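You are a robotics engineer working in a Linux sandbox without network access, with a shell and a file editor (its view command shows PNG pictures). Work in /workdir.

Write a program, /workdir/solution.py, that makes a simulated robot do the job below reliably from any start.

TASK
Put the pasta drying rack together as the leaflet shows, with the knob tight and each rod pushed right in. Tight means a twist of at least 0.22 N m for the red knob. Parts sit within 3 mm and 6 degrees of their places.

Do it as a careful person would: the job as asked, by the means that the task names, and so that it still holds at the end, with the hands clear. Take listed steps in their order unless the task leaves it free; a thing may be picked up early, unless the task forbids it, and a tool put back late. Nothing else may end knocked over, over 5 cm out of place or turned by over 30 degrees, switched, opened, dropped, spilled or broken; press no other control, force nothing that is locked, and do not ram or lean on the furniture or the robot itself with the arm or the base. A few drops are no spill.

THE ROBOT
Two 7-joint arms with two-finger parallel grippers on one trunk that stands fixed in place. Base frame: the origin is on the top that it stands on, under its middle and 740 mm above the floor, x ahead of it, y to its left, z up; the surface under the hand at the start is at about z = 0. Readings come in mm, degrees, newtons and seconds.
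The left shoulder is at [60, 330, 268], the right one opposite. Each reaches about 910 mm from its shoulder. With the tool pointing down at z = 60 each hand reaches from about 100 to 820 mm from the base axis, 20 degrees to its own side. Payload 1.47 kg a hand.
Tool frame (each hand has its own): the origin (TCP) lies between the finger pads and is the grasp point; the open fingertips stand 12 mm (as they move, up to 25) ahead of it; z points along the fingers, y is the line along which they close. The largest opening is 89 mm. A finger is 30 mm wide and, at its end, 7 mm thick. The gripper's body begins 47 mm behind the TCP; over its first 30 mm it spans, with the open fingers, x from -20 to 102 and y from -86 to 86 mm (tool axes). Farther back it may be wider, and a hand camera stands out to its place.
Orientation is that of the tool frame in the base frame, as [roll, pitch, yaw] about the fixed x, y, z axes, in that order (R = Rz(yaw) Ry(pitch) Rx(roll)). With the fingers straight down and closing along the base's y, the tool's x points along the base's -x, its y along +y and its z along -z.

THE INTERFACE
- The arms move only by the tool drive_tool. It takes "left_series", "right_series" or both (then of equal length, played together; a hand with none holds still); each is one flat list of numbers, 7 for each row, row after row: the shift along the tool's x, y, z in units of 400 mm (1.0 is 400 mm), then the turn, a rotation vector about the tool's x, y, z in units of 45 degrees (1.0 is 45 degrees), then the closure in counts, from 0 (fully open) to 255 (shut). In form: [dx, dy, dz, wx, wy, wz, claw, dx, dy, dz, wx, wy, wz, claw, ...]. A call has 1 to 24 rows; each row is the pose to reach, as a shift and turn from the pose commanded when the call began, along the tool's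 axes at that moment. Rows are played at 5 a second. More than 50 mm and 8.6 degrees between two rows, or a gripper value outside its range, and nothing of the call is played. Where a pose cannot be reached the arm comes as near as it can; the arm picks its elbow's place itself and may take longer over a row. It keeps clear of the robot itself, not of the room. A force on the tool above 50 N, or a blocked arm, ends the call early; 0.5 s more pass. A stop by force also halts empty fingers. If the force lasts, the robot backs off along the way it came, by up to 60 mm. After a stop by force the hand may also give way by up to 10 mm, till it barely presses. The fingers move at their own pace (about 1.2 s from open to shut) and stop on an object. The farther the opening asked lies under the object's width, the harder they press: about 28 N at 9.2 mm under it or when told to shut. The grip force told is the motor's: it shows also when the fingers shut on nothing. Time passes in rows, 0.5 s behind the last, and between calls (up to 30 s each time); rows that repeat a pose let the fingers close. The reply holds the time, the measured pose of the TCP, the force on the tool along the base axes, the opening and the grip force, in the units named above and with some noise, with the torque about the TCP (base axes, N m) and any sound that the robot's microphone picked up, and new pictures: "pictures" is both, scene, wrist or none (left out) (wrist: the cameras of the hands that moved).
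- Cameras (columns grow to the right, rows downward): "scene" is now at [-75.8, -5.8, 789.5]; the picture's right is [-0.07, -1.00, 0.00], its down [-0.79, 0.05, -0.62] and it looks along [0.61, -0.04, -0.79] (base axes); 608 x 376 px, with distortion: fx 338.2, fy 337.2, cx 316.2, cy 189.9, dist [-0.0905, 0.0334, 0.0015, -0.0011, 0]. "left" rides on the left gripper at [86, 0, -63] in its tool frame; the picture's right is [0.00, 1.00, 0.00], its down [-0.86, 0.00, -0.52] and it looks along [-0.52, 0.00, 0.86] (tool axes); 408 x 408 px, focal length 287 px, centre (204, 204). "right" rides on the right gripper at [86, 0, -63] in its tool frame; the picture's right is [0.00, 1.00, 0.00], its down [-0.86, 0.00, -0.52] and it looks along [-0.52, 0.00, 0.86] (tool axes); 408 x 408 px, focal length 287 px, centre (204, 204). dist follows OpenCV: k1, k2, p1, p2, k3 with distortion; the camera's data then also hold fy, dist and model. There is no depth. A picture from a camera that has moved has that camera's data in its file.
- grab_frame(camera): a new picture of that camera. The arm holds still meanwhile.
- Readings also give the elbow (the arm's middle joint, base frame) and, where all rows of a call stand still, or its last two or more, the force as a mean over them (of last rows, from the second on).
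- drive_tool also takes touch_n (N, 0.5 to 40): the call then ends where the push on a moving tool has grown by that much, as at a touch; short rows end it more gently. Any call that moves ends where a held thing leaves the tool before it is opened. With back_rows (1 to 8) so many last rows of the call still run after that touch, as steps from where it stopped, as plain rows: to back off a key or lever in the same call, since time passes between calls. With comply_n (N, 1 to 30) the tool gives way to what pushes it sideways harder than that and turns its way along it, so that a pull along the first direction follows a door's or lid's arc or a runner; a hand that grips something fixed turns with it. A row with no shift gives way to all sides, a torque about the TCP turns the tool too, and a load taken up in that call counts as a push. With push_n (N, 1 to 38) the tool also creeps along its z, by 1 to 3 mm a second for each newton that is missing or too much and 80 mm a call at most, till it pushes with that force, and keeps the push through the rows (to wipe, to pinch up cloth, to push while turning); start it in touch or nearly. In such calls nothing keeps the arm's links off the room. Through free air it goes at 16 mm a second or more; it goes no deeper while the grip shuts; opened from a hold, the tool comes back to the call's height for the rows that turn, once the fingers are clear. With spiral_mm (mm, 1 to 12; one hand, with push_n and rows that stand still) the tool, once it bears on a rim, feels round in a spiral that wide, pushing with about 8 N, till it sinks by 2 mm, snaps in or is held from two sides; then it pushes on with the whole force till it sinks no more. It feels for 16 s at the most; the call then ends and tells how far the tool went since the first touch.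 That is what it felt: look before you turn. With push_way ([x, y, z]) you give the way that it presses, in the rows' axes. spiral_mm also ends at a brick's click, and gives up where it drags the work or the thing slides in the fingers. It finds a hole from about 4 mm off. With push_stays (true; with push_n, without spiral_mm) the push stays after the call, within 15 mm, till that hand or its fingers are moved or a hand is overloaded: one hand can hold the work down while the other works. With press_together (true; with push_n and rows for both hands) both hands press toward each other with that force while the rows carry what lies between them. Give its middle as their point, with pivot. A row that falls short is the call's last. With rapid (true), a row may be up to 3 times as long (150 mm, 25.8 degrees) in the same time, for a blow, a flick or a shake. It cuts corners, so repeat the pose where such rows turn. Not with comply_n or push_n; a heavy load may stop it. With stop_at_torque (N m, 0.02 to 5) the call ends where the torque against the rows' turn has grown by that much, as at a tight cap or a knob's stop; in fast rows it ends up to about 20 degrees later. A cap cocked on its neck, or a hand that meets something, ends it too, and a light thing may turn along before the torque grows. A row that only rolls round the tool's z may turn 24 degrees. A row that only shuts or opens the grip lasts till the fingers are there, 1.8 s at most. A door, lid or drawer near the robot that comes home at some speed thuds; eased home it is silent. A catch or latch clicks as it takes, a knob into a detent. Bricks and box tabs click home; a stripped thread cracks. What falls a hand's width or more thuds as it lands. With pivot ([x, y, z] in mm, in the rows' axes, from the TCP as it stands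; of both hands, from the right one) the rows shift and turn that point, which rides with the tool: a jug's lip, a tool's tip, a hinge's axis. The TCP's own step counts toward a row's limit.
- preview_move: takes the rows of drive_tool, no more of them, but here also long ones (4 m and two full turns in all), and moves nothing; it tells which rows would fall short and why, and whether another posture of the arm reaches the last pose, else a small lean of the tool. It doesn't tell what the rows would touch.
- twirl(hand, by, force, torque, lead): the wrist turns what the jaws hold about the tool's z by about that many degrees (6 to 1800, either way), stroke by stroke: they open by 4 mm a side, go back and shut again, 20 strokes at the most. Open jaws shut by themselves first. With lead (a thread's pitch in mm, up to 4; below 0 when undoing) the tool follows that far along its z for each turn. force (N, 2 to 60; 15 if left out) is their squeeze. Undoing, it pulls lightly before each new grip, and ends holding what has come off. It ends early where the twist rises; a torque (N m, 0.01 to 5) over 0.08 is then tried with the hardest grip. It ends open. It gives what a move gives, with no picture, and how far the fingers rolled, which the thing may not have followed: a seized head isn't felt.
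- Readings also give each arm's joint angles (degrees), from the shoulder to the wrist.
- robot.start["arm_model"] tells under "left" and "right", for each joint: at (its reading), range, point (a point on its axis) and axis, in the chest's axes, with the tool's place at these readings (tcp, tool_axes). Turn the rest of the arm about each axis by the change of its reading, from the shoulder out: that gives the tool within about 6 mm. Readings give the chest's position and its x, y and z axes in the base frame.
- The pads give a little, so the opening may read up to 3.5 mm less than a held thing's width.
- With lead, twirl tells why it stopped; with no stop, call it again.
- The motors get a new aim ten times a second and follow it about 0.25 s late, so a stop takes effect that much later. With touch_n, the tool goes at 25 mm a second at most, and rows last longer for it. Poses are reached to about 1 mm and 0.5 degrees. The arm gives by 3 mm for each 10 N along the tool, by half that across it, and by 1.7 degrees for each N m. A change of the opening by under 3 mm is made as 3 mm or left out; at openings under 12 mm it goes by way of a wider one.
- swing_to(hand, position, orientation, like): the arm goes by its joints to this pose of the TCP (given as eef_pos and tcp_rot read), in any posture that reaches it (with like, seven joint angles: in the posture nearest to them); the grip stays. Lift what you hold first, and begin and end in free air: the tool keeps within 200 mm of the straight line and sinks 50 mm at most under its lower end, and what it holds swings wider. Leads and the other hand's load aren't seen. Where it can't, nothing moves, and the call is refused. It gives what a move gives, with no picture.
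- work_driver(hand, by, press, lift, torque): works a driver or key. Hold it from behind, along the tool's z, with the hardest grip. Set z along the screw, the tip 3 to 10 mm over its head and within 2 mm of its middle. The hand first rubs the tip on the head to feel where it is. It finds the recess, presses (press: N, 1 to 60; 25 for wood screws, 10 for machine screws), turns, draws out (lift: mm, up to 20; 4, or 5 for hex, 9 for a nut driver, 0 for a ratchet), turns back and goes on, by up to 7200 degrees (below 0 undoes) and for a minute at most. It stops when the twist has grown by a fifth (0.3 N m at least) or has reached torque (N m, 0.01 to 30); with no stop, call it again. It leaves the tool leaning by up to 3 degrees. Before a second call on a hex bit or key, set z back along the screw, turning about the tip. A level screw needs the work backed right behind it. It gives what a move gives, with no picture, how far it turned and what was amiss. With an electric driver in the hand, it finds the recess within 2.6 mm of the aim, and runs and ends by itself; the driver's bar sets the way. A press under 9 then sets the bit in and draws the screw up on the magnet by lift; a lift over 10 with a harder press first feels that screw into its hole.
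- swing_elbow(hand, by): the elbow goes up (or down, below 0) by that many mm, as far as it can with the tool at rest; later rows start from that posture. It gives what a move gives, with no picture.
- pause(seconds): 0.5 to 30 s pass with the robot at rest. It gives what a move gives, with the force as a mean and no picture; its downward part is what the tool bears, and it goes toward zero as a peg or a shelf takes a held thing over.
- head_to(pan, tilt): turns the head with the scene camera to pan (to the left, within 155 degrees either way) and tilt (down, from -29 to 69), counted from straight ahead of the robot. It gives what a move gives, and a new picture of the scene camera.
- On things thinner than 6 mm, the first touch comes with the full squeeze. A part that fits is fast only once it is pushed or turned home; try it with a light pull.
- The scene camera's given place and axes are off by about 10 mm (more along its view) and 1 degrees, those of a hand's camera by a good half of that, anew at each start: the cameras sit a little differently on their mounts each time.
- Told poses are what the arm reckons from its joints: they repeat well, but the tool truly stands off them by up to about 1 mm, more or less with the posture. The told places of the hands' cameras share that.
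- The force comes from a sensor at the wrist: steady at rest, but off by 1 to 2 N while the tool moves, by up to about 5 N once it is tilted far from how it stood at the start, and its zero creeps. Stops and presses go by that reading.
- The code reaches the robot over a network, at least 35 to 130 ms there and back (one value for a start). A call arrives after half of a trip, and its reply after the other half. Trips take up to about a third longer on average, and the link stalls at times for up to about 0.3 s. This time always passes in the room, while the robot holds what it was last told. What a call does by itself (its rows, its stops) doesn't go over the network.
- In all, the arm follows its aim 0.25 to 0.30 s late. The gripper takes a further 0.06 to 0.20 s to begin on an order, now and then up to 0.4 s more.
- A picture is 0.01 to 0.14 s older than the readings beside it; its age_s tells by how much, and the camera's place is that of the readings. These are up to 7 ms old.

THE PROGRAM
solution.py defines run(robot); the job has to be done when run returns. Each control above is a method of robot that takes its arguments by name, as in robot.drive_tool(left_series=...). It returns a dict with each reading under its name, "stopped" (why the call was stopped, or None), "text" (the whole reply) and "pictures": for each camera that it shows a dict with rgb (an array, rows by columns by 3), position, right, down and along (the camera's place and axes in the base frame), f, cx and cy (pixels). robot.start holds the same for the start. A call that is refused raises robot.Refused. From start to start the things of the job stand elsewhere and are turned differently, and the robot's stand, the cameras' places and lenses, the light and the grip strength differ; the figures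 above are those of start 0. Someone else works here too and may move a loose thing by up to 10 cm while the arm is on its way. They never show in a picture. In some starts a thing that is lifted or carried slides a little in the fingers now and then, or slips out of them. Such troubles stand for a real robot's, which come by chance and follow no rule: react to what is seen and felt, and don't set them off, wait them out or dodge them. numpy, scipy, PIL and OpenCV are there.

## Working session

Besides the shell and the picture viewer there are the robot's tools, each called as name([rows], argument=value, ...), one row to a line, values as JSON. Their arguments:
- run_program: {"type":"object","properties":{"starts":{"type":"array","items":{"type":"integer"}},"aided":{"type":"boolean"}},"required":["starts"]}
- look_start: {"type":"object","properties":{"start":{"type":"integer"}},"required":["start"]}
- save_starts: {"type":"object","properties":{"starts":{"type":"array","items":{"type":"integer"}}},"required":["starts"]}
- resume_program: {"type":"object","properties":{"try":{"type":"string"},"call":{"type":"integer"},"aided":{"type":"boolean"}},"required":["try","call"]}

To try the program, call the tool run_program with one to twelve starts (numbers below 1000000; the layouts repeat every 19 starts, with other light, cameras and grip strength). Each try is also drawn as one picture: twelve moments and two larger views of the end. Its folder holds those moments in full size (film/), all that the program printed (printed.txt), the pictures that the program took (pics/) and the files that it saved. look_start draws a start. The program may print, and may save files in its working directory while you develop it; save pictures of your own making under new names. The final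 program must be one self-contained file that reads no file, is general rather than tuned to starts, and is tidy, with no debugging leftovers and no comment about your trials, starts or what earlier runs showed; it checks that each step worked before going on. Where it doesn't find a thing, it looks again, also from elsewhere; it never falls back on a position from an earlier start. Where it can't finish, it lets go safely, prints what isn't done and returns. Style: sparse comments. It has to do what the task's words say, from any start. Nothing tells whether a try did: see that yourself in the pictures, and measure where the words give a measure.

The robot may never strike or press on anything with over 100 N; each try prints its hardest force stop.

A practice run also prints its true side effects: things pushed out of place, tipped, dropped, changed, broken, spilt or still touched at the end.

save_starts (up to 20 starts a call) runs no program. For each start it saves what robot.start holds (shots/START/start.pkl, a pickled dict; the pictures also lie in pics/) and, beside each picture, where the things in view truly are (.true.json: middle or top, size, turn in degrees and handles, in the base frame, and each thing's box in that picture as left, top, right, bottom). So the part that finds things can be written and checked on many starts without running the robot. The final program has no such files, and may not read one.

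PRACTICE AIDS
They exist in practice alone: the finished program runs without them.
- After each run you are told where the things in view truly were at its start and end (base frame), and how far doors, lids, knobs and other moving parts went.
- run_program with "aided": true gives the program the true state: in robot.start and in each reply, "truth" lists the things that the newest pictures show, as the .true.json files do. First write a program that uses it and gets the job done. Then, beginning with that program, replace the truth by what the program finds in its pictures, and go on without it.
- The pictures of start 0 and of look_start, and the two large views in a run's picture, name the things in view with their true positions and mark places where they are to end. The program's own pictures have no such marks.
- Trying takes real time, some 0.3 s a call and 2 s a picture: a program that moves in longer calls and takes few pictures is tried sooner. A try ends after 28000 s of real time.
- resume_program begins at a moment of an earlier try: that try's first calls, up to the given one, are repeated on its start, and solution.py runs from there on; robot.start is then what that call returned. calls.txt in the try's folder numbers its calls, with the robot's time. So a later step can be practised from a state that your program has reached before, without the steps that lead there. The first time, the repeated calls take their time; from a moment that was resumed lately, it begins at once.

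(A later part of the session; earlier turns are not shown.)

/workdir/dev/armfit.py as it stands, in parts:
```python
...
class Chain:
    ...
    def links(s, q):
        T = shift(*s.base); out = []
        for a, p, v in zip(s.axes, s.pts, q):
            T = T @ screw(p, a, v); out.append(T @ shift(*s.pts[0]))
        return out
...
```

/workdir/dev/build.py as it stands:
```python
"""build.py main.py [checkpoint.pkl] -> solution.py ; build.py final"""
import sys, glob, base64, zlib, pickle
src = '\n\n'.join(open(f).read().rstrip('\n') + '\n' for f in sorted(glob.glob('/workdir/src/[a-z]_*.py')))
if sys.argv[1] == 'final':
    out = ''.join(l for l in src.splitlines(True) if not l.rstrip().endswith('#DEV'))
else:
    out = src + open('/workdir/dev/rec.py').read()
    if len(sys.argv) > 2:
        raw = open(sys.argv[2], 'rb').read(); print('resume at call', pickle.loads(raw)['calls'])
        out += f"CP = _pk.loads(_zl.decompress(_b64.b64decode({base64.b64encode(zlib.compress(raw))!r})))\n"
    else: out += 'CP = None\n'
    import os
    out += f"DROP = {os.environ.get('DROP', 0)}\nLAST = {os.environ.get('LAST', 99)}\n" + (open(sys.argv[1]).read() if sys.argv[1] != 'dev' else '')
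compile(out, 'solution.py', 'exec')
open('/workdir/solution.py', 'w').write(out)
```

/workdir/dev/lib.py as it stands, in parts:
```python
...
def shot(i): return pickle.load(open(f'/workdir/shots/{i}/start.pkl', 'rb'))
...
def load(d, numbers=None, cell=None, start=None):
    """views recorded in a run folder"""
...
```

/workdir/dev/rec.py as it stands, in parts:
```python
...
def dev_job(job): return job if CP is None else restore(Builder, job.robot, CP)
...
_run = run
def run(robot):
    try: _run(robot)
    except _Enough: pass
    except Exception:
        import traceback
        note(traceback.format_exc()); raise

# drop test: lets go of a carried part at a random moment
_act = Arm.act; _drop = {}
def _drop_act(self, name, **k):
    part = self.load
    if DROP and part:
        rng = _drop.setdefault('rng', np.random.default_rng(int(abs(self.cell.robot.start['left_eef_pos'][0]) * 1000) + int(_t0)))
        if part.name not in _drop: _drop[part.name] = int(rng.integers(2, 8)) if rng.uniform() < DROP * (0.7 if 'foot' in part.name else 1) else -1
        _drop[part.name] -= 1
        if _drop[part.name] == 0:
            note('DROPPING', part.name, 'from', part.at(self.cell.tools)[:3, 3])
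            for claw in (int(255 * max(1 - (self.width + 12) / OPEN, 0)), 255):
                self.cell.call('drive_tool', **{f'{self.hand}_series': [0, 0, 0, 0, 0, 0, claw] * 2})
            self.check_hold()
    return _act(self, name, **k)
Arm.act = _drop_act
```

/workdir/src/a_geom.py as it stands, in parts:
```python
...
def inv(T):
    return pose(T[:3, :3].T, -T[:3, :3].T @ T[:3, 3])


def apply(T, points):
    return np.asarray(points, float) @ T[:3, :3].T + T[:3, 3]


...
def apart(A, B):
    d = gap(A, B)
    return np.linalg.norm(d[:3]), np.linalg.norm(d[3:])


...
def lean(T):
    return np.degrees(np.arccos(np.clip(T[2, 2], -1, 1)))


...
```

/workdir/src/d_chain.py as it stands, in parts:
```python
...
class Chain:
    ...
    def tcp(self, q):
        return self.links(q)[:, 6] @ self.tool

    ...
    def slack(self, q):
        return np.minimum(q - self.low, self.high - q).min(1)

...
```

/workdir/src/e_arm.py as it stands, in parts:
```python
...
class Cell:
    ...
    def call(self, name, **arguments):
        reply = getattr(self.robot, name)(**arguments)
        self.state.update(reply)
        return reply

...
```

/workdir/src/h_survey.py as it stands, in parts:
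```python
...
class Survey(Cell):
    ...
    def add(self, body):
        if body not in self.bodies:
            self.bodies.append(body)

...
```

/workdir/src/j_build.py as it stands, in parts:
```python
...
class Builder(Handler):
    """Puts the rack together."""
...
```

View /workdir/runs/038_start51/film.png

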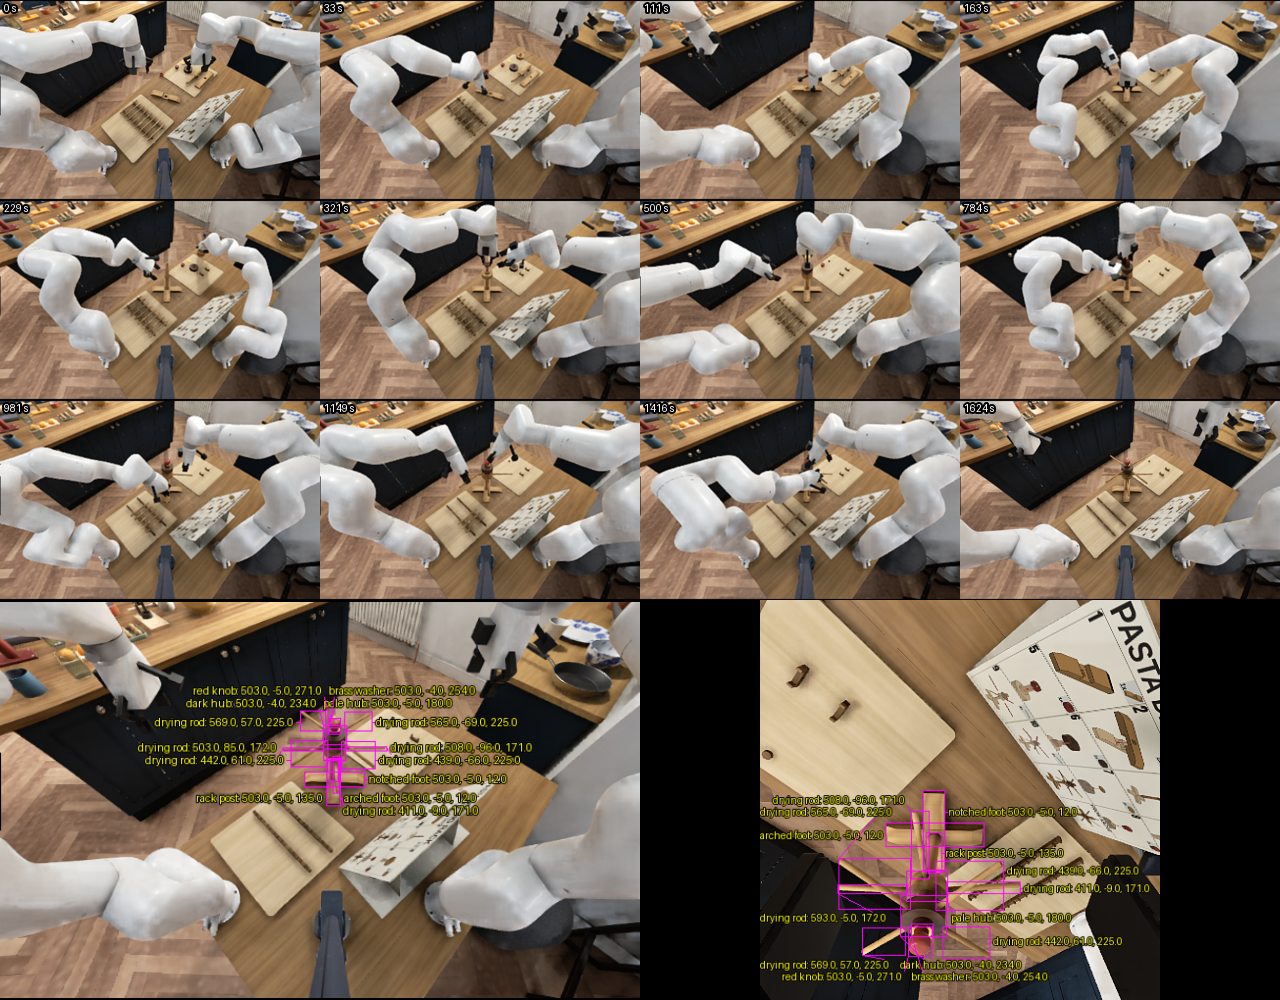

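```bash
cd /workdir/dev; cat t_ref.py t_ref3.py; grep -n "" ../runs/038_start51/notes.txt | sed -n '/== 7 /,/== 8 /p' | grep -v REFUSED | cut -c1-170 | head -60
```

```text
from lib import *
np.set_printoptions(precision=0)
def feats(state,args,n):
    cell=Cell(FakeRobot({**shot(n),**state})); arm=cell.arms[args['hand']]; goal=np.array(args['like']); q=np.linspace(arm.q,goal,40)
    P=arm.chain.tcp(q)[:,:3,3]; a,b=P[0],P[-1]; u=unit(b-a); t=np.clip((P-a)@u,0,np.linalg.norm(b-a))
    stray=np.linalg.norm(P-a-t[:,None]*u,axis=1).max(); sink=min(a[2],b[2])-P[:,2].min()
    C,r=arm.balls(q); O,ro=arm.other.balls(arm.other.q); nb=len(arm.chain.balls); link=np.r_[arm.chain.balls[:,0],np.full(len(r)-nb,7)]
    other=min((cdist(c,O[0])-ro-r[:,None]).min() for c in C)
    own=min((cdist(c[link<=2],c[link>=6])-r[link<=2][:,None]-r[link>=6]).min() for c in C)
    wrist=min((cdist(c[link==3],c[link>=7])-r[link==3][:,None]-r[link>=7]).min() for c in C)
    far=C[:,link>=3]; trunk=(np.hypot(far[...,0],np.maximum(np.abs(far[...,1])-200,0))-r[link>=3]).min()
    return np.array([stray,sink,other,own,wrist,trunk,arm.chain.slack(q).min(),np.abs(goal-arm.q).max(),np.linalg.norm(b-a)]),arm.q,goal
print('stray sink other own wrist trunk slack turn dist')
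for f in sorted(glob.glob('/workdir/runs/'+sys.argv[1]+'/ref_*.pkl')):
    r=pickle.load(open(f,'rb')); n=int(f.split('start')[1].split('/')[0])%19
    print(f[-13:-4],r['args']['hand'][0],*feats(r['state'],r['args'],n))
A=[]
for f in sorted(glob.glob('/workdir/runs/'+sys.argv[1]+'/swings.pkl')):
    n=int(f.split('start')[1].split('/')[0])%19; h=open(f,'rb')
    while 1:
        try: r=pickle.load(h)
        except EOFError: break
        if r['before']: A.append(feats(r['before'],r['args'],n)[0])
A=np.array(A); print(len(A)); print(np.nanpercentile(A,[0,1,5,50,95,99,100],axis=0))
from lib import *
np.set_printoptions(precision=0, suppress=True)
def feats(state,args,n):
    cell=Cell(FakeRobot({**shot(n),**state})); arm=cell.arms[args['hand']]; goal=np.array(args['like']); q=np.linspace(arm.q,goal,20)
    C,r=arm.balls(q); nb=len(arm.chain.balls); link=np.r_[arm.chain.balls[:,0],np.full(len(r)-nb,7)]
    T=arm.chain.tcp(goal)[0]
    low=[(C[:,link==l,2]-r[link==l]).min() for l in (3,4,5,7)]
    L=arm.chain.links(goal)[0]
    wr=apply(L[4],arm.chain.points[5]); el=apply(L[2],arm.chain.points[3])
    return np.r_[low,T[:3,3],100*T[2,2],100*T[2,0],wr,el]
print('low3 low4 low5 low7 | tcp | z.z x.z | wrist | elbow')
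for f in sorted(glob.glob('/workdir/runs/037*/ref_*.pkl')):
    r=pickle.load(open(f,'rb')); n=int(f.split('start')[1].split('/')[0])%19
    print(f[-13:-4],r['args']['hand'][0],feats(r['state'],r['args'],n))
A=[]
for f in sorted(glob.glob('/workdir/runs/037*/swings.pkl')):
    n=int(f.split('start')[1].split('/')[0])%19; h=open(f,'rb')
    while 1:
        try: r=pickle.load(h)
        except EOFError: break
        if r['before']: A.append(feats(r['before'],r['args'],n))
A=np.array(A); print(len(A)); print(np.nanpercentile(A,[0,1,5,50,95,99,100],axis=0))

77:[208 v64] == 7 fitting the washer t=381 real=686 cpu=93 rss=278
78:[209 v64] MISHAP Failed('the right arm finds no way') | None | follow < take < lower_on < fit_part < build
79:[209 v64] == 7 fitting the washer t=384 real=706 cpu=103 rss=278
80:[215 v66]    0.79/0.79/965: notc 0.85 arch 0.79 post 0.77 pale 0.78 dark 0.78 coll 0.67 [ 0.13 -0.45  0.13 -0.19  0.15  0.15]
81:[220 v67] take washer: right cost 8.5 w34 tilt 30 seen 0.91 [-0.62  0.04  0.07  0.33 -0.29  0.01]
82:[223 v68]  between the fingers 0.82 [ 0.2  -0.17  0.6   0.31 -0.12  0.  ]
83:[226 v69]  width 32.8 in hand 0.83 0.78 [-0.31 -0.27  0.23 -0.28 -0.02  0.71]
91:[228 v69] MISHAP Failed('the right arm finds no way') | None | follow < bring < lower_on < fit_part < build
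92:[228 v69] == 7 fitting the washer t=431 real=771 cpu=109 rss=278
93:[232 v71]    0.81/0.81/987: notc 0.84 arch 0.81 post 0.80 pale 0.81 dark 0.82 coll 0.71 [-0.32 -0.21 -0.32  0.17 -0.01  0.04]
101:[232 v71] MISHAP Failed('the right arm finds no way') | None | follow < bring < lower_on < fit_part < build
102:[232 v71] == 7 fitting the washer t=440 real=794 cpu=112 rss=278
103:[236 v73]    0.83/0.83/976: notc 0.85 arch 0.82 post 0.77 pale 0.85 dark 0.86 coll 0.73 [ 0.14 -0.1  -0.16 -0.    0.07 -0.19]
111:[236 v73] MISHAP Failed('the right arm finds no way') | None | follow < bring < lower_on < fit_part < build
112:[236 v73] == 7 fitting the washer t=447 real=815 cpu=114 rss=278
113:[240 v75]    0.80/0.80/913: notc 0.84 arch 0.79 post 0.79 pale 0.76 dark 0.81 coll 0.50 [ 0.15  0.14  0.12 -0.03 -0.05  0.06]
121:[240 v75] MISHAP Failed('the right arm finds no way') | None | follow < bring < lower_on < fit_part < build
122:[240 v75] == 7 fitting the washer t=462 real=850 cpu=117 rss=278
123:[244 v77]    0.82/0.82/941: notc 0.88 arch 0.82 post 0.84 pale 0.81 dark 0.79 coll 0.69 [ 0.3  -0.06  0.2  -0.06  0.05  0.18]
131:[244 v77] MISHAP Failed('the right arm finds no way') | None | follow < bring < lower_on < fit_part < build
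132:[244 v77] == 7 fitting the washer t=477 real=881 cpu=120 rss=278
133:[248 v79]    0.82/0.82/980: notc 0.87 arch 0.81 post 0.83 pale 0.82 dark 0.80 coll 0.66 [-0.79 -0.05 -0.17  0.03 -0.03  0.04]
140:[252 v79]  watch (250, 200, 30, 0) blur 0.28
141:[254 v81]  width 32.8 in hand 0.86 0.81 [-0.5  -0.44  0.5   0.02 -0.1   0.35]
142:[254 v81]    0.73/0.73/440: notc 0.80 arch 0.73 post 0.62 pale 0.56 dark 0.74 coll 0.00 wash 0.86 [ 0.12  0.95  0.02  0.07 -0.19  0.01] [ 0.62  0.1  -0.36 -0.08  0.17
143:[257 v83]  width 32.8 in hand 0.86 0.81 [-0.53 -0.25  0.3   0.07 -0.12  0.08]
144:[257 v83]    0.76/0.76/407: notc 0.82 arch 0.73 post 0.63 pale 0.69 dark 0.76 coll 0.00 wash 0.87 [-0.07  0.35  0.22  0.    0.02 -0.34] [ 0.68  0.21 -0.46 -0.09  0.21
145:[264 v83]  down False [ 0.02 -0.1   1.76 -0.05 -0.24 -0.18] [-0.7  0.2 -0.4]
146:[268 v85]    0.74/0.74/433: notc 0.81 arch 0.70 post 0.71 pale 0.67 dark 0.76 coll 0.00 wash 0.80 [-0.14 -0.13  0.1   0.09 -0.03  0.17] [ 0.28  0.01  0.2   0.2  -0.71
147:[268 v85]  off [  0.22  -0.44   0.1   -0.44  -0.62 -90.17]
148:[268 v85] == 8 fitting the knob t=528 real=973 cpu=132 rss=278
```

```bash
cd /workdir/dev; export OMP_NUM_THREADS=1; cat > t_ref4.py <<'E'
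from lib import *
np.set_printoptions(precision=0)
seen=set()
for f in sorted(glob.glob('/workdir/runs/'+sys.argv[1]+'/ref_*.pkl')):
    r=pickle.load(open(f,'rb'))
    if r['name']!='swing_to': continue
    a,s=r['args'],r['state']; h=a['hand']; ch=Chain(s if 'arm_model' in s else shot(0),h)
    q0,q1=np.array(s[h+'_joint angles']),np.array(a['like'])
    key=tuple(np.r_[q0,q1].round(-1))
    if key in seen: continue
    seen.add(key)
    T=ch.tcp(np.linspace(q0,q1,21)); p=T[:,:3,3]
    ang=max(apart(t,T[0])[1] for t in T)
    print(f[-20:-4],h[0],q0,q1,p[0],p[-1],f'slack {ch.slack(np.array([q0,q1]))} tiltmax {max(180-lean(t) for t in T):.0f} ends {180-lean(T[0]):.0f} {180-lean(T[-1]):.0f} w{s[h+"_width"]:.0f}')
E
python3 t_ref4.py '038_*' | cut -c1-230
```

```text
8_start49/ref_01 r [ 37.  13.   2.  97. -18.  89. -48.] [ 50.   1.   5. 132.  24. -20. -19.] [464. -97. 248.] [464. 128. 341.] slack [84. 49.] tiltmax 65 ends 25 65 w16
8_start49/ref_02 r [ 37.  13.   2.  97. -18.  89. -48.] [ 44.   1.  11. 132.  24. -20. -20.] [464. -97. 248.] [464. 128. 341.] slack [84. 49.] tiltmax 65 ends 25 65 w16
8_start51/ref_01 r [ 139.   -9. -110.   64.  -65.   34.  -13.] [ 66.   2. -40. 104.  32.  63. 103.] [ 651. -173.  816.] [506.  -8. 335.] slack [36. 72.] tiltmax 92 ends 92 30 w33
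8_start51/ref_02 r [ 139.   -9. -110.   64.  -65.   34.  -13.] [ 34.   2.  -8. 104.  30.  63. 104.] [ 651. -173.  816.] [506.  -8. 335.] slack [36. 71.] tiltmax 92 ends 92 30 w33
8_start51/ref_03 r [ 139.   -9. -110.   64.  -65.   34.  -13.] [ 81.   3. -56. 104.  33.  64. 103.] [ 651. -173.  816.] [506.  -8. 335.] slack [36. 72.] tiltmax 92 ends 92 30 w33
8_start51/ref_07 r [ 139.   -9. -110.   64.  -65.   34.  -13.] [ -4.   2.  31. 104.  29.  62. 105.] [ 651. -173.  816.] [506.  -8. 335.] slack [36. 70.] tiltmax 92 ends 92 30 w33
8_start51/ref_11 r [ 139.   -9. -110.   64.  -65.   34.  -13.] [ 73.   3. -48. 104.  32.  63. 103.] [ 652. -174.  815.] [506.  -9. 335.] slack [36. 72.] tiltmax 92 ends 92 30 w33
8_start51/ref_14 r [ 139.   -9. -110.   64.  -65.   34.  -13.] [ 39.  33. -25.  58.  37. 110.  52.] [ 652. -174.  815.] [509.  -6. 335.] slack [36. 61.] tiltmax 92 ends 92 30 w33
8_start51/ref_16 r [ 139.   -9. -110.   64.  -65.   34.  -13.] [ 53.   2. -27. 104.  31.  63. 104.] [ 652. -174.  815.] [506.  -9. 335.] slack [36. 71.] tiltmax 92 ends 92 30 w33
8_start51/ref_18 r [ 139.   -9. -110.   64.  -65.   34.  -13.] [ 91.   5. -67. 104.  35.  65. 101.] [ 652. -174.  815.] [506.  -9. 335.] slack [36. 74.] tiltmax 92 ends 92 30 w33
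8_start51/ref_20 r [ 139.   -9. -110.   64.  -65.   34.  -13.] [ 19.   2.   7. 104.  30.  62. 105.] [ 652. -174.  815.] [506.  -9. 335.] slack [36. 70.] tiltmax 92 ends 92 30 w33
8_start51/ref_21 r [ 139.   -9. -110.   64.  -65.   34.  -13.] [ 68.  -7. -35. 117.  12.  43. 146.] [ 652. -174.  815.] [504.  -8. 335.] slack [36. 29.] tiltmax 92 ends 92 30 w33
8_start51/ref_22 r [ 139.   -9. -110.   64.  -65.   34.  -13.] [  81.   -4.  -36.  111.  -29.   53. -122.] [ 652. -174.  815.] [502.  -4. 335.] slack [36. 53.] tiltmax 92 ends 92 30 w33
8_start51/ref_23 r [ 139.   -9. -110.   64.  -65.   34.  -13.] [  63.   -3.  -19.  111.  -27.   53. -123.] [ 652. -174.  815.] [502.  -4. 335.] slack [36. 52.] tiltmax 92 ends 92 30 w33
8_start51/ref_24 r [ 139.   -9. -110.   64.  -65.   34.  -13.] [ 106.   -6.  -60.  111.  -33.   55. -120.] [ 652. -174.  815.] [502.  -4. 335.] slack [36. 55.] tiltmax 92 ends 92 30 w33
8_start51/ref_25 r [ 139.   -9. -110.   64.  -65.   34.  -13.] [ 110.   -7.  -64.  111.  -34.   55. -119.] [ 652. -174.  815.] [502.  -4. 335.] slack [36. 56.] tiltmax 92 ends 92 30 w33
8_start51/ref_27 r [ 139.   -9. -110.   64.  -65.   34.  -13.] [ 119.   -9.  -71.  110.  -37.   57. -117.] [ 652. -174.  815.] [502.  -4. 335.] slack [36. 56.] tiltmax 92 ends 92 30 w33
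8_start51/ref_28 r [ 139.   -9. -110.   64.  -65.   34.  -13.] [ 122.   -4.  -48.  121.  -59.   84. -142.] [ 652. -174.  815.] [372.   7. 306.] slack [36. 33.] tiltmax 92 ends 92 56 w33
8_start51/ref_29 r [ 139.   -9. -110.   64.  -65.   34.  -13.] [ 44.  16. -25.  85.  36.  87.  75.] [ 651. -174.  815.] [508.  -8. 335.] slack [36. 88.] tiltmax 92 ends 92 30 w33
8_start51/ref_30 r [ 139.   -9. -110.   64.  -65.   34.  -13.] [ 55.  18. -40.  84.  41.  90.  73.] [ 651. -174.  815.] [508.  -8. 335.] slack [36. 87.] tiltmax 92 ends 92 30 w33
8_start51/ref_31 r [ 139.   -9. -110.   64.  -65.   34.  -13.] [28. 15. -6. 85. 31. 85. 78.] [ 651. -174.  815.] [508.  -8. 335.] slack [36. 88.] tiltmax 92 ends 92 30 w33
8_start51/ref_32 r [ 139.   -9. -110.   64.  -65.   34.  -13.] [10. 15. 16. 86. 26. 83. 81.] [ 651. -174.  815.] [508.  -8. 335.] slack [36. 89.] tiltmax 92 ends 92 30 w33
8_start51/ref_34 r [ 139.   -9. -110.   64.  -65.   34.  -13.] [ 0. 16. 28. 86. 23. 82. 83.] [ 651. -174.  815.] [508.  -8. 335.] slack [36. 89.] tiltmax 92 ends 92 30 w33
8_start51/ref_35 r [ 139.   -9. -110.   64.  -65.   34.  -13.] [  85.   -4.  -41.  111.  -29.   54. -122.] [ 651. -174.  815.] [502.  -4. 335.] slack [36. 53.] tiltmax 92 ends 92 30 w33
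8_start51/ref_38 r [ 139.   -9. -110.   64.  -65.   34.  -13.] [  91.   -4.  -47.  111.  -30.   54. -122.] [ 651. -173.  816.] [501.  -4. 335.] slack [36. 53.] tiltmax 92 ends 92 30 w33
8_start51/ref_39 r [ 139.   -9. -110.   64.  -65.   34.  -13.] [  73.   -3.  -29.  111.  -28.   53. -123.] [ 651. -173.  816.] [501.  -4. 335.] slack [36. 52.] tiltmax 92 ends 92 30 w33
8_start51/ref_41 r [ 139.   -9. -110.   64.  -65.   34.  -13.] [  66.   -3.  -22.  111.  -28.   53. -123.] [ 651. -173.  816.] [501.  -4. 335.] slack [36. 52.] tiltmax 92 ends 92 30 w33
8_start54/ref_01 r [ 34.  -1.   4. 114. -18.  85. -49.] [ 48.  -6.  -5. 141.  -8. -20.   5.] [ 414. -148.  249.] [467.  73. 340.] slack [66. 40.] tiltmax 65 ends 25 65 w16
8_start54/ref_02 r [ 34.  -1.   4. 114. -18.  85. -49.] [ 56.  -6. -12. 141.  -4. -20.   1.] [ 414. -148.  249.] [467.  73. 340.] slack [66. 40.] tiltmax 65 ends 25 65 w16
8_start54/ref_03 r [ 34.  -1.   4. 114. -18.  85. -49.] [ 19.  -6.  20. 140. -21. -21.  18.] [ 414. -148.  249.] [467.  73. 340.] slack [66. 41.] tiltmax 65 ends 25 65 w16
8_start54/ref_04 r [ 34.  -1.   4. 114. -18.  85. -49.] [ 77.  -7. -30. 141.   8. -20. -11.] [ 414. -148.  249.] [467.  73. 340.] slack [66. 40.] tiltmax 65 ends 25 65 w16
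8_start56/ref_01 r [ 27.   1.   2. 112. -21.  82. -56.] [ 35.  -7. -12. 139. -54. -23.  41.] [ 464. -197.  249.] [496.   7. 341.] slack [69. 42.] tiltmax 64 ends 25 64 w16
8_start56/ref_02 r [ 27.   0.   3. 101. -20.  94. -60.] [ 60.   3. -33. 147. -29. -37.  18.] [ 464. -197.  329.] [496.   7. 261.] slack [80. 34.] tiltmax 64 ends 25 64 w16
8_start56/ref_03 l [   5.   23.   -2.  113.   29.   46. -107.] [  24.  -53.  -35.  176.   59.  -32. -129.] [588. 243.  87.] [393. 501. 241.] slack [68.  5.] tiltmax 61 ends 20 61 w10
8_start56/ref_04 l [ 30.  -5. -13. 123. -76.   0.  75.] [  35.  -25.  -17.  122. -130.  -48.   27.] [605.  88. 373.] [348.  54. 446.] slack [58. 45.] tiltmax 70 ends 62 61 w10
```

```bash
cd /workdir/dev; export OMP_NUM_THREADS=1; cat > t_sw2.py <<'E'
from lib import *
np.set_printoptions(precision=0)
h=open('/workdir/runs/'+sys.argv[1]+'/swings.pkl','rb'); t0,t1=float(sys.argv[2]),float(sys.argv[3])
while 1:
    try: r=pickle.load(h)
    except EOFError: break
    s,a=r['before'],r['args']
    if s and t0<s['t']<t1:
        k=a['hand']; print(f"{s['t']:.0f}",k[0],np.array(s[k+'_joint angles']),np.array(a['like']),np.array(s[k+'_eef_pos']),np.array(a['position']), 'other', np.array(s[('left' if k=='right' else 'right')+'_eef_pos']))
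E
python3 t_sw2.py 038_start51 378 505; grep -n "^22[6-9] \|^249 \|^25[01] " ../runs/038_start51/log.txt | cut -c1-200; sed -n '226,232p' ../runs/038_start51/calls.txt | cut -c1-200
```

```text
384 l [  2.   8.  -2. 106.  53.  84.  65.] [ -11.  -23.   -3.  111.   -1.   91. -104.] [531. 140. 312.] [399. 420. 398.] other [506.  -4. 318.]
399 l [ -10.  -23.   -4.  111.   -2.   92. -104.] [  32.  -27.   18.  122.   -7.   65. -140.] [400. 421. 398.] [351.  26. 391.] other [506.  -4. 318.]
401 l [  33.  -26.   17.  122.   -8.   65. -139.] [  32.  -27.   19.  134.   -8.   53. -137.] [351.  25. 391.] [351.  26. 311.] other [506.  -4. 318.]
402 r [ 32.  14.   4.  84.  -1.  81. -53.] [ 25.  13. -18.  90.  27.  84.  73.] [506.  -4. 318.] [ 559. -152.  311.] other [351.  26. 310.]
410 r [ 22.  12. -14.  90.  26.  84.  74.] [ 85. -10. -74. 100. -18.  56. -25.] [ 559. -152.  311.] [ 631. -290.  408.] other [351.  26. 311.]
413 r [ 80.  -8. -71. 100. -15.  55. -27.] [ 148.  -32. -133.  110.  -62.   28. -125.] [ 631. -290.  408.] [ 686. -216.  141.] other [351.  26. 311.]
416 r [ 144.  -34. -128.  110.  -66.   31. -123.] [ 161.  -52. -139.   83.  -64.   35. -131.] [ 686. -216.  141.] [ 784. -198.  101.] other [351.  26. 311.]
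426 r [ 160.  -56. -134.   76.  -65.   41. -134.] [ 141.   -8. -113.   64.  -63.   33.  -13.] [ 805. -198.  124.] [ 651. -174.  815.] other [351.  26. 311.]
431 l [  33.  -26.   17.  134.   -9.   53. -136.] [  60.  -34.  -16.  141.  -19.   50. -156.] [351.  26. 311.] [370.  76. 311.] other [ 651. -173.  816.]
434 l [  60.  -35.  -15.  141.  -19.   50. -156.] [15.  8. -5. 96. 25. 80. 79.] [370.  76. 310.] [548. 147. 311.] other [ 652. -174.  816.]
440 l [17.  8. -7. 96. 25. 80. 79.] [ 15. -29.   8. 138.  21.  53. 137.] [547. 148. 311.] [416. 126. 311.] other [ 652. -174.  816.]
445 l [ 15. -29.   8. 138.  21.  53. 137.] [ 15.  -9.  -3. 117.  24.  67.  98.] [416. 126. 310.] [493. 153. 311.] other [ 651. -174.  816.]
447 l [ 18.  -8.  -5. 117.  24.  67.  98.] [  89.  -19.  -42.  114.  -16.   73. -160.] [493. 153. 311.] [410.  52. 346.] other [ 652. -174.  816.]
456 l [  86.  -18.  -40.  113.  -14.   73. -161.] [15.  8. -5. 96. 25. 80. 79.] [410.  53. 346.] [547. 148. 311.] other [ 651. -174.  816.]
462 l [18.  8. -8. 96. 25. 80. 79.] [  58.  -25.   -4.  134.  -22.   55. -126.] [548. 148. 311.] [350.  25. 311.] other [ 652. -174.  816.]
471 l [  58.  -25.   -3.  134.  -21.   56. -126.] [ 15.  -9.  -3. 117.  24.  67.  98.] [350.  25. 311.] [493. 153. 311.] other [ 651. -174.  816.]
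477 l [ 15.  -9.  -3. 117.  24.  66.  98.] [  61.  -35.  -16.  141.  -20.   51. -155.] [493. 154. 310.] [370.  76. 311.] other [ 651. -174.  816.]
486 l [  61.  -35.  -17.  141.  -20.   51. -155.] [ 36. -34. -23. 151.  28.  39. 110.] [369.  76. 310.] [425. 172. 264.] other [ 651. -174.  816.]
492 r [ 139.   -9. -110.   64.  -65.   34.  -13.] [   8.   -4.   34.  112.  -23.   52. -126.] [ 652. -174.  816.] [501.  -4. 335.] other [425. 172. 265.]
501 l [ 33. -33. -20. 151.  30.  40. 108.] [ 22. -60. -16. 159.  20.  58. 118.] [425. 172. 265.] [333. 212. 304.] other [502.  -4. 335.]
3610:226 grab_frame {'camera': 'right'} v68
3612:227 drive_tool {} v69
3634:228 swing_to {'hand': 'right', 'position': [651.358743811782, -173.69017980552857, 814.8580178233169], 'orientation': [88.18185829041457, -27.96487230153468, 89.04203651551501], 'like': [140.9353
3655:229 swing_to {'hand': 'left', 'position': [369.7018263048245, 75.55540970469266, 310.7249844286197], 'orientation': [-179.99999999999991, 23.799999999999994, 149.4844333858251], 'like': [59.92353
3885:249 swing_to {'hand': 'right', 'position': [501.4369201396608, -4.185824620817787, 335.02224978474305], 'orientation': [-179.09436918515507, 29.81969058277731, -179.42196642405435], 'like': [8.20
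3906:250 drive_tool {} v79
3930:251 swing_to {'hand': 'left', 'position': [332.6853418833359, 211.59851709723608, 304.4432991962095], 'orientation': [-179.72924428184015, 38.80680655495139, 114.53462526733078], 'like': [22.2396
226 424.5 s grab_frame
227 426.3 s drive_tool
228 430.8 s swing_to
229 433.8 s swing_to
230 434.0 s grab_frame
231 439.7 s swing_to
232 439.8 s grab_frame
```

```bash
cd /workdir/dev; export OMP_NUM_THREADS=1; cat > /tmp/mk.py <<'E'
import pickle,glob,numpy as np
G=[pickle.load(open(f'/workdir/runs/038_start51/ref_{k:02d}.pkl','rb'))['args']['like'] for k in (1,2,14,22,28,41)]
open('/workdir/dev/m5.py','w').write('G='+repr(G)+'''
def run(robot):
    job = dev_job(Builder(robot)); arm = job.arms['right']; q0 = arm.q
    def raw(goal):
        T = arm.chain.tcp(goal)[0]
        try:
            r = job.call('swing_to', hand='right', position=T[:3, 3].tolist(), orientation=Rotation.from_matrix(T[:3, :3]).as_euler('xyz', degrees=True).tolist(), like=goal.tolist())
            return True
        except robot.Refused as e:
            return False
    for g in G:
        g = np.array(g); res = []
        for s in (0.8, 0.6, 0.5, 0.35, 0.2):
            ok = raw(q0 + s * (g - q0)); res.append((s, ok))
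            if ok:
                res.append(np.round(arm.q - (q0 + s * (g - q0))))
                break
        if ok:
            mid = arm.q
            if s < 0.9:
                ok2 = raw(q0 + 0.9 * (g - q0)); res.append(('on', ok2))
                if ok2: res.append(('back', raw(mid)))
            res.append(('home', raw(q0), np.round(arm.q - q0)))
        print(np.round(g), res)
''')
E
python3 /tmp/mk.py; python3 build.py m5.py ../runs/038_start51/cp_m228.pkl
```

```text
resume at call 228
```

resume_program(try="038_start51", call=228, aided=true)

```text
start 51: the program ran to its end; ended at 451 s after 30 calls; force stops 0; side effects: pr washer is still touched; picture: runs/039_start51/film.png
truly, at the start (base frame, mm): notched foot middle [465.0, -29.0, 12.0], turned -112.0 degrees; arched foot middle [614.0, -348.0, 22.0], turned 135.0 degrees; rack post middle [654.0, -281.0, 35.0], turned -135.0 degrees; pale hub middle [875.0, -304.0, 29.0], turned 1.0 degrees; drying rod middle [381.0, 229.0, 27.0], turned 45.0 degrees; drying rod middle [354.0, 202.0, 27.0], turned 45.0 degrees; drying rod middle [327.0, 175.0, 27.0], turned 45.0 degrees; drying rod middle [300.0, 148.0, 27.0], turned 45.0 degrees; red collar middle [686.0, -3.0, 14.0], turned -87.0 degrees; dark hub middle [727.0, -228.0, 29.0], turned 135.0 degrees; drying rod middle [273.0, 122.0, 27.0], turned 45.0 degrees; drying rod middle [246.0, 95.0, 27.0], turned 45.0 degrees; drying rod middle [219.0, 68.0, 27.0], turned 45.0 degrees; drying rod middle [192.0, 41.0, 27.0], turned 45.0 degrees; brass washer middle [819.0, -199.0, 19.0], turned 135.0 degrees; red knob middle [755.0, -136.0, 26.0], turned 135.0 degrees
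truly, at the end (base frame, mm): notched foot middle [506.0, -5.0, 12.0], turned -90.0 degrees; arched foot middle [506.0, -5.0, 12.0], turned 180.0 degrees; rack post middle [506.0, -4.0, 135.0], turned 90.0 degrees; pale hub middle [505.0, -4.0, 180.0], turned 90.0 degrees; drying rod middle [381.0, 229.0, 27.0], turned 45.0 degrees; drying rod middle [354.0, 202.0, 27.0], turned 45.0 degrees; drying rod middle [327.0, 175.0, 27.0], turned 45.0 degrees; drying rod middle [300.0, 148.0, 27.0], turned 45.0 degrees; red collar middle [506.0, -4.0, 207.0], turned -180.0 degrees; dark hub middle [506.0, -4.0, 234.0], turned 180.0 degrees; drying rod middle [273.0, 122.0, 27.0], turned 45.0 degrees; drying rod middle [246.0, 95.0, 27.0], turned 45.0 degrees; drying rod middle [219.0, 68.0, 27.0], turned 45.0 degrees; drying rod middle [192.0, 41.0, 27.0], turned 45.0 degrees; brass washer middle [565.0, -30.0, 401.0], turned -67.0 degrees; red knob middle [755.0, -136.0, 26.0], turned 135.0 degrees
[ 66.   2. -40. 104.  32.  63. 103.] [(0.8, False), (0.6, False), (0.5, False), (0.35, True), array([-1.,  2., -1., -0.,  5., -1., -2.]), ('on', True), ('back', True), ('home', False, array([-30.,   8.,  24.,  14.,  42.,   9.,  37.]))]
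[ 34.   2.  -8. 104.  30.  63. 104.] [(0.8, True), array([ 3., -0., -3.,  0., -0., -0.,  0.]), ('on', True), ('back', True), ('home', False, array([-82.,   9.,  79.,  33.,  76.,  23.,  94.]))]
[ 39.  33. -25.  58.  37. 110.  52.] [(0.8, True), array([-2., -0.,  3., -1., -1.,  0.,  0.]), ('on', True), ('back', True), ('home', False, array([-83.,  34.,  72.,  -6.,  80.,  62.,  53.]))]
[  81.   -4.  -36.  111.  -29.   53. -122.] [(0.8, False), (0.6, False), (0.5, False), (0.35, False), (0.2, False)]
[ 122.   -4.  -48.  121.  -59.   84. -142.] [(0.8, False), (0.6, False), (0.5, False), (0.35, False), (0.2, False)]
[  66.   -3.  -22.  111.  -28.   53. -123.] [(0.8, False), (0.6, False), (0.5, False), (0.35, False), (0.2, False)]
```

```bash
cd /workdir/dev; export OMP_NUM_THREADS=1; cat > t_ref5.py <<'E'
from lib import *
np.set_printoptions(precision=0, suppress=True)
chains={}
def feats(s,a,n):
    h=a['hand']
    if (n,h) not in chains: chains[n,h]=Chain(shot(n),h)
    ch=chains[n,h]; q0,q1=np.array(s[h+'_joint angles']),np.array(a['like']); q=np.linspace(q0,q1,15); T=ch.tcp(q)
    R=Rotation.from_matrix(T[:,:3,:3]); d=(R[-1]*R[0].inv()).as_rotvec()
    sl=Rotation.from_rotvec(np.linspace(0,1,15)[:,None]*d)*R[0]
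    dev=np.degrees((R*sl.inv()).magnitude()).max()
    zdev=np.degrees(np.arccos(np.clip((T[:,:3,2]*sl.as_matrix()[:,:,2]).sum(1),-1,1))).max()
    tilt=180-np.array([lean(t) for t in T]); P=T[:,:3,3]
    L=ch.links(q); el=np.array([apply(l[2],ch.points[3]) for l in L])
    held=float(s[h+'_finger_force']>10)
    return np.array([held,s[h+'_width'],dev,zdev,tilt[0],tilt[-1],tilt.max()-max(tilt[0],tilt[-1]),q0[5],q1[5],q1[3],P[0,2],P[-1,2],P[:,2].max()-max(P[0,2],P[-1,2]),np.linalg.norm(P-np.linspace(P[0],P[-1],15),axis=1).max(),np.abs(q1-q0).max(),np.degrees(np.linalg.norm(d))])
print('held w dev zdev t0 t1 tover j6a j6b j4b z0 z1 zover stray dq rot')
seen=set()
for f in sorted(glob.glob('/workdir/runs/03[678]*/ref_*.pkl')):
    r=pickle.load(open(f,'rb')); n=int(f.split('start')[1].split('/')[0])%19
    x=feats(r['state'],r['args'],n); k=tuple((x[[4,5,7,8,10,11]]/15).round())
    if k in seen: continue
    seen.add(k); print(f[-13:-4],r['args']['hand'][0],x)
A=[]
for f in sorted(glob.glob('/workdir/runs/03[678]*/swings.pkl')):
    n=int(f.split('start')[1].split('/')[0])%19; h=open(f,'rb')
    while 1:
        try: r=pickle.load(h)
        except EOFError: break
        if r['before']: A.append(feats(r['before'],r['args'],n))
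A=np.array(A); np.save('/tmp/A.npy',A)
for m in (A[:,0]==0,A[:,0]==1): print(m.sum()); print(np.nanpercentile(A[m],[0,1,5,50,95,99,100],axis=0))
print(A[(A[:,0]==1)&(np.abs(A[:,1]-15)<2)&(A[:,5]>50)][:30])
E
python3 t_ref5.py
```

```text
held w dev zdev t0 t1 tover j6a j6b j4b z0 z1 zover stray dq rot
29/ref_01 l [  0.  89.   1.   1. 100. 116.   0. 128. 136. 115. 261. 223.   0.   6.  22.  27.]
33/ref_01 l [  0.  89.   3.   3.  81. 116.   0. 117. 112.  92. 278. 240.   0.   2.  40.  40.]
33/ref_02 l [  0.  89.   6.   6.  81. 116.   0. 117. 127.  92. 278. 240.   0.  21.  39.  40.]
33/ref_04 l [  0.  89.  29.  29.   0. 116.   0.  91. 128. 120. 399. 240.   0.  90. 114. 117.]
33/ref_05 l [  0.  89.  18.  17.   0. 116.   0.  91. 112.  92. 399. 240.   0.  70.  81. 119.]
34/ref_01 l [  0.  89.   0.   0. 101. 116.   0. 114. 121.  87. 247. 224.   0.   2.  10.  15.]
34/ref_03 l [  1.  10.  10.   8.  19.  45.   0.  69.  45.  94. 398. 212.   0.  46.  83. 132.]
37/ref_01 r [  1.  16.  21.  21.  25.  65.   0.  65. -23. 144. 127. 340.   0.  75.  88.  99.]
37/ref_02 r [  1.  16.  16.  16.  25.  65.   0.  65. -20. 146. 127. 340.   0.  61.  85.  99.]
38/ref_01 r [  1.  16.  20.  20.  27.  65.   0.  72. -21. 144. 127. 340.   0.  77.  94. 103.]
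41/ref_01 r [  1.  16.  30.  30.  25.  65.   0.  82. -25. 139. 248. 340.   0. 107. 107.  97.]
42/ref_01 l [  0.  89.  23.  22.  60. 116.   0.  89. 125. 113. 248. 280.   0.  26. 146. 140.]
42/ref_02 l [  0.  89.  23.  23.  60. 116.   0.  89. 132. 113. 248. 280.   2.  28. 147. 140.]
42/ref_04 l [  0.  89.   2.   2. 101. 116.   0.  93. 124.  89. 263. 239.  12.  33.  55.  43.]
42/ref_05 l [  0.  89.   3.   3. 101. 116.   0.  93. 128.  89. 263. 239.  16.  37.  55.  43.]
42/ref_07 l [  0.  89.  10.  10. 101. 116.   1.  93. 144.  91. 263. 239.  21.  58.  53.  43.]
42/ref_09 l [  0.  89.   3.   2. 101. 116.   0.  96. 132.  49. 303. 239.  32.  83. 112.  62.]
42/ref_11 l [  0.  89.  13.  13.  71. 116.   0. 105. 121. 113. 241. 279.   0.  17. 107. 107.]
43/ref_01 l [  0.  89.  17.  17.  77. 116.   0. 121. 143. 115. 165. 240.   0.  27. 132. 155.]
44/ref_01 l [  0.  88. 179.  26.   0. 116.   0.  93. 135. 115. 398. 224.   0. 106. 237. 175.]
44/ref_02 l [  0.  88.   1.   0. 101. 116.   0. 118. 135. 116. 247. 240.   0.   2.  17.  15.]
44/ref_04 l [  1.  10.   3.   2.  31.  32.   0.  17. -18. 160.  96.  85.   0.  12.  35.  34.]
46/ref_01 l [  1.  10.   8.   8.  65.  87.   1.  18.  -7. 101. 430. 575.   2.  63.  86.  40.]
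46/ref_02 l [  1.  10.   7.   7.  64.  82.   1.  23. -12. 104. 400. 562.   0.  46.  61. 120.]
46/ref_03 l [  1.  10.   4.   3.  43.  62.   1.  20. -40. 140. 288. 320.  24.  72.  60. 120.]
49/ref_01 r [  1.  16.   9.   4.  25.  65.   0.  89. -20. 132. 249. 341.   0. 102. 109. 100.]
51/ref_01 r [  1.  33. 177.  54.  92.  30.   0.  34.  63. 104. 816. 335.   0.  52. 116. 180.]
51/ref_14 r [  1.  33.  26.  24.  92.  30.   0.  34. 110.  58. 815. 335.   3.  99. 102. 145.]
51/ref_21 r [  1.  33. 179.  32.  92.  30.   0.  34.  43. 117. 815. 335.   0.  58. 158. 161.]
51/ref_28 r [  1.  33. 174.  35.  92.  56.   0.  34.  84. 121. 815. 306.   0. 112. 129. 169.]
51/ref_29 r [  1.  33.  29.  29.  92.  30.   0.  34.  87.  85. 815. 335.   0.  57. 101. 163.]
51/ref_34 r [  1.  33.  31.  31.  92.  30.   0.  34.  82.  86. 815. 335.   0.  60. 139. 163.]
56/ref_02 r [  1.  16.  20.  20.  25.  64.   0.  94. -37. 147. 329. 261.   0. 104. 131.  99.]
56/ref_03 l [  1.  10.  13.  12.  20.  61.   0.  46. -32. 176.  87. 241.  43. 122.  78.  76.]
56/ref_04 l [  1.  10.   2.   2.  62.  61.   8.   0. -48. 122. 373. 446.   9.  60.  53. 112.]
3077
[[  0.  14.   0.   0.   0.   0.   0. -79. -79.  27.  75.  77.   0.   0.   0.   0.]
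 [  0.  14.   0.   0.   0.   0.   0. -46. -36.  49.  78.  92.   0.   0.   6.   0.]
 [  0.  15.   0.   0.   0.   0.   0.  23.  26.  66. 116. 103.   0.   2.  12.   0.]
 [  0.  56.   4.   3.  24.  19.   0.  72.  65. 113. 307. 302.   0.  17.  54.  51.]
 [  0.  89. 179.  18.  68.  68.   1. 107. 106. 155. 415. 413.   9.  80. 207. 167.]
 [  0.  89. 180.  30. 101. 101.   4. 122. 123. 164. 499. 499.  37. 107. 250. 178.]
 [  0.  89. 180.  59. 116. 116.  10. 146. 146. 176. 699. 699. 118. 129. 313. 180.]]
957
[[  1.   0.   0.   0.   0.   0.   0. -52. -56.  36.  66.  72.   0.   0.   1.   0.]
 [  1.   0.   0.   0.   0.   0.   0. -11. -46.  42.  67.  72.   0.   0.   8.   0.]
 [  1.  10.   0.   0.   0.   0.   0.  29.  15.  56.  77.  80.   0.   1.  11.   0.]
 [  1.  10.   1.   1.   1.   5.   0.  51.  65. 112. 163. 245.   0.  14.  38.  41.]
 [  1.  44. 178.  12.  60.  62.   1. 100. 102. 152. 439. 439.   2.  76. 196. 144.]
 [  1.  44. 180.  21.  70.  70.   2. 110. 110. 161. 475. 475.  14. 104. 227. 179.]
 [  1.  44. 180.  56.  93.  93.   5. 126. 127. 176. 816. 815.  51. 129. 259. 180.]]
[[  1.  16.  14.  13.  25.  64.   0.  88. 110.  60. 287. 262.   0.  42.  66. 102.]
 [  1.  16.   2.   2.  25.  65.   0.  37. -20. 132. 265. 341.   0.  32.  56.  51.]
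 [  1.  16.   1.   1.  65.  65.   0. -20. -33. 137. 340. 261.   0.   5.  19.   0.]
 [  1.  16.   4.   4.  26.  55.   0.  94.  93.  82. 230. 261.   0.  16.  36.  51.]
 [  1.  16.   4.   4.  28.  55.   0.  94. 100.  97. 232. 263.   0.  14.  40.  51.]
 [  1.  16.   8.   5.  25.  55.   0.  81. 110.  74. 165. 344.   0.  28.  50.  72.]
 [  1.  16.   0.   0.  55.  55.   0. 110. 102.  83. 344. 264.   0.   2.  10.   0.]
 [  1.  16.   2.   2.  23.  65.   0.  37. -20. 141. 256. 340.   0.  22.  56.  53.]
 [  1.  16.   0.   0.  65.  65.   0. -20. -34. 144. 340. 260.   0.   3.  15.   0.]
 [  1.  16.  14.  14.  35.  55.   0.  91.  97.  83. 290. 263.   0.  51.  72.  98.]
 [  1.  16.  15.  15.  26.  65.   0.  88. 101.  78. 286. 260.   0.  51.  71.  98.]
 [  1.  16.   5.   5.  25.  65.   0.  38. -21. 146. 260. 340.   0.  23.  58.  57.]
 [  1.  16.   0.   0.  65.  65.   0. -21. -37. 150. 341. 260.   0.   3.  16.   0.]
 [  1.  16.   5.   5.  23.  55.   0.  92. 101.  71. 231. 265.   0.  17.  41.  60.]
 [  1.  16.  17.  17.  36.  55.   0.  75.  -0. 141. 127. 344.   0.  55.  75. 101.]
 [  1.  16.   0.   0.  55.  55.   0.  -0. -17. 147. 344. 264.   0.   3.  16.   0.]
 [  1.  16.   4.   3.  31.  65.   0.  94. 106.  70. 217. 260.   0.  15.  35.  55.]
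 [  1.  16.   3.   3.  26.  55.   0.  93.  99.  88. 233. 263.   0.  15.  37.  53.]
 [  1.  16.  15.  15.  35.  55.   0.  94.  99.  75. 286. 263.   0.  51.  69.  98.]
 [  1.  16.   4.   4.  26.  55.   0.  94.  94.  81. 232. 264.   0.  16.  35.  51.]
 [  1.  16.   4.   4.  26.  55.   0.  91.  95.  79. 211. 262.   0.  16.  36.  53.]
 [  1.  16.  15.  14.  35.  54.   0.  88. 107.  73. 288. 260.   0.  43.  74.  97.]
 [  1.  16.  15.  15.  35.  54.   0.  95.  96.  80. 287. 263.   0.  52.  73.  97.]
 [  1.  16.  16.  11.  25.  64.   0.  71. 118.  50. 169. 339.   0.  54.  70. 102.]
 [  1.  16.   0.   0.  64.  64.   0. 117. 110.  61. 339. 259.   0.   2.  12.   0.]
 [  1.  16.  15.  14.  25.  65.   0. 101.  92.  68. 329. 261.   0.  58.  68.  98.]
 [  1.  16.   7.   4.  25.  56.   0.  85. 111.  57. 165. 424.   0.  34.  50.  68.]
 [  1.  16.   1.   1.  55.  56.   0. 111.  95.  82. 424. 264.   0.  10.  25.   0.]
 [  1.  16.   0.   0.  12.  55.   0.  61.  63. 115. 258. 344.   0.  17.  48.  49.]
 [  1.  16.   0.   0.  55.  55.   0.  62.  58. 121. 344. 264.   0.   2.  11.   0.]]
```

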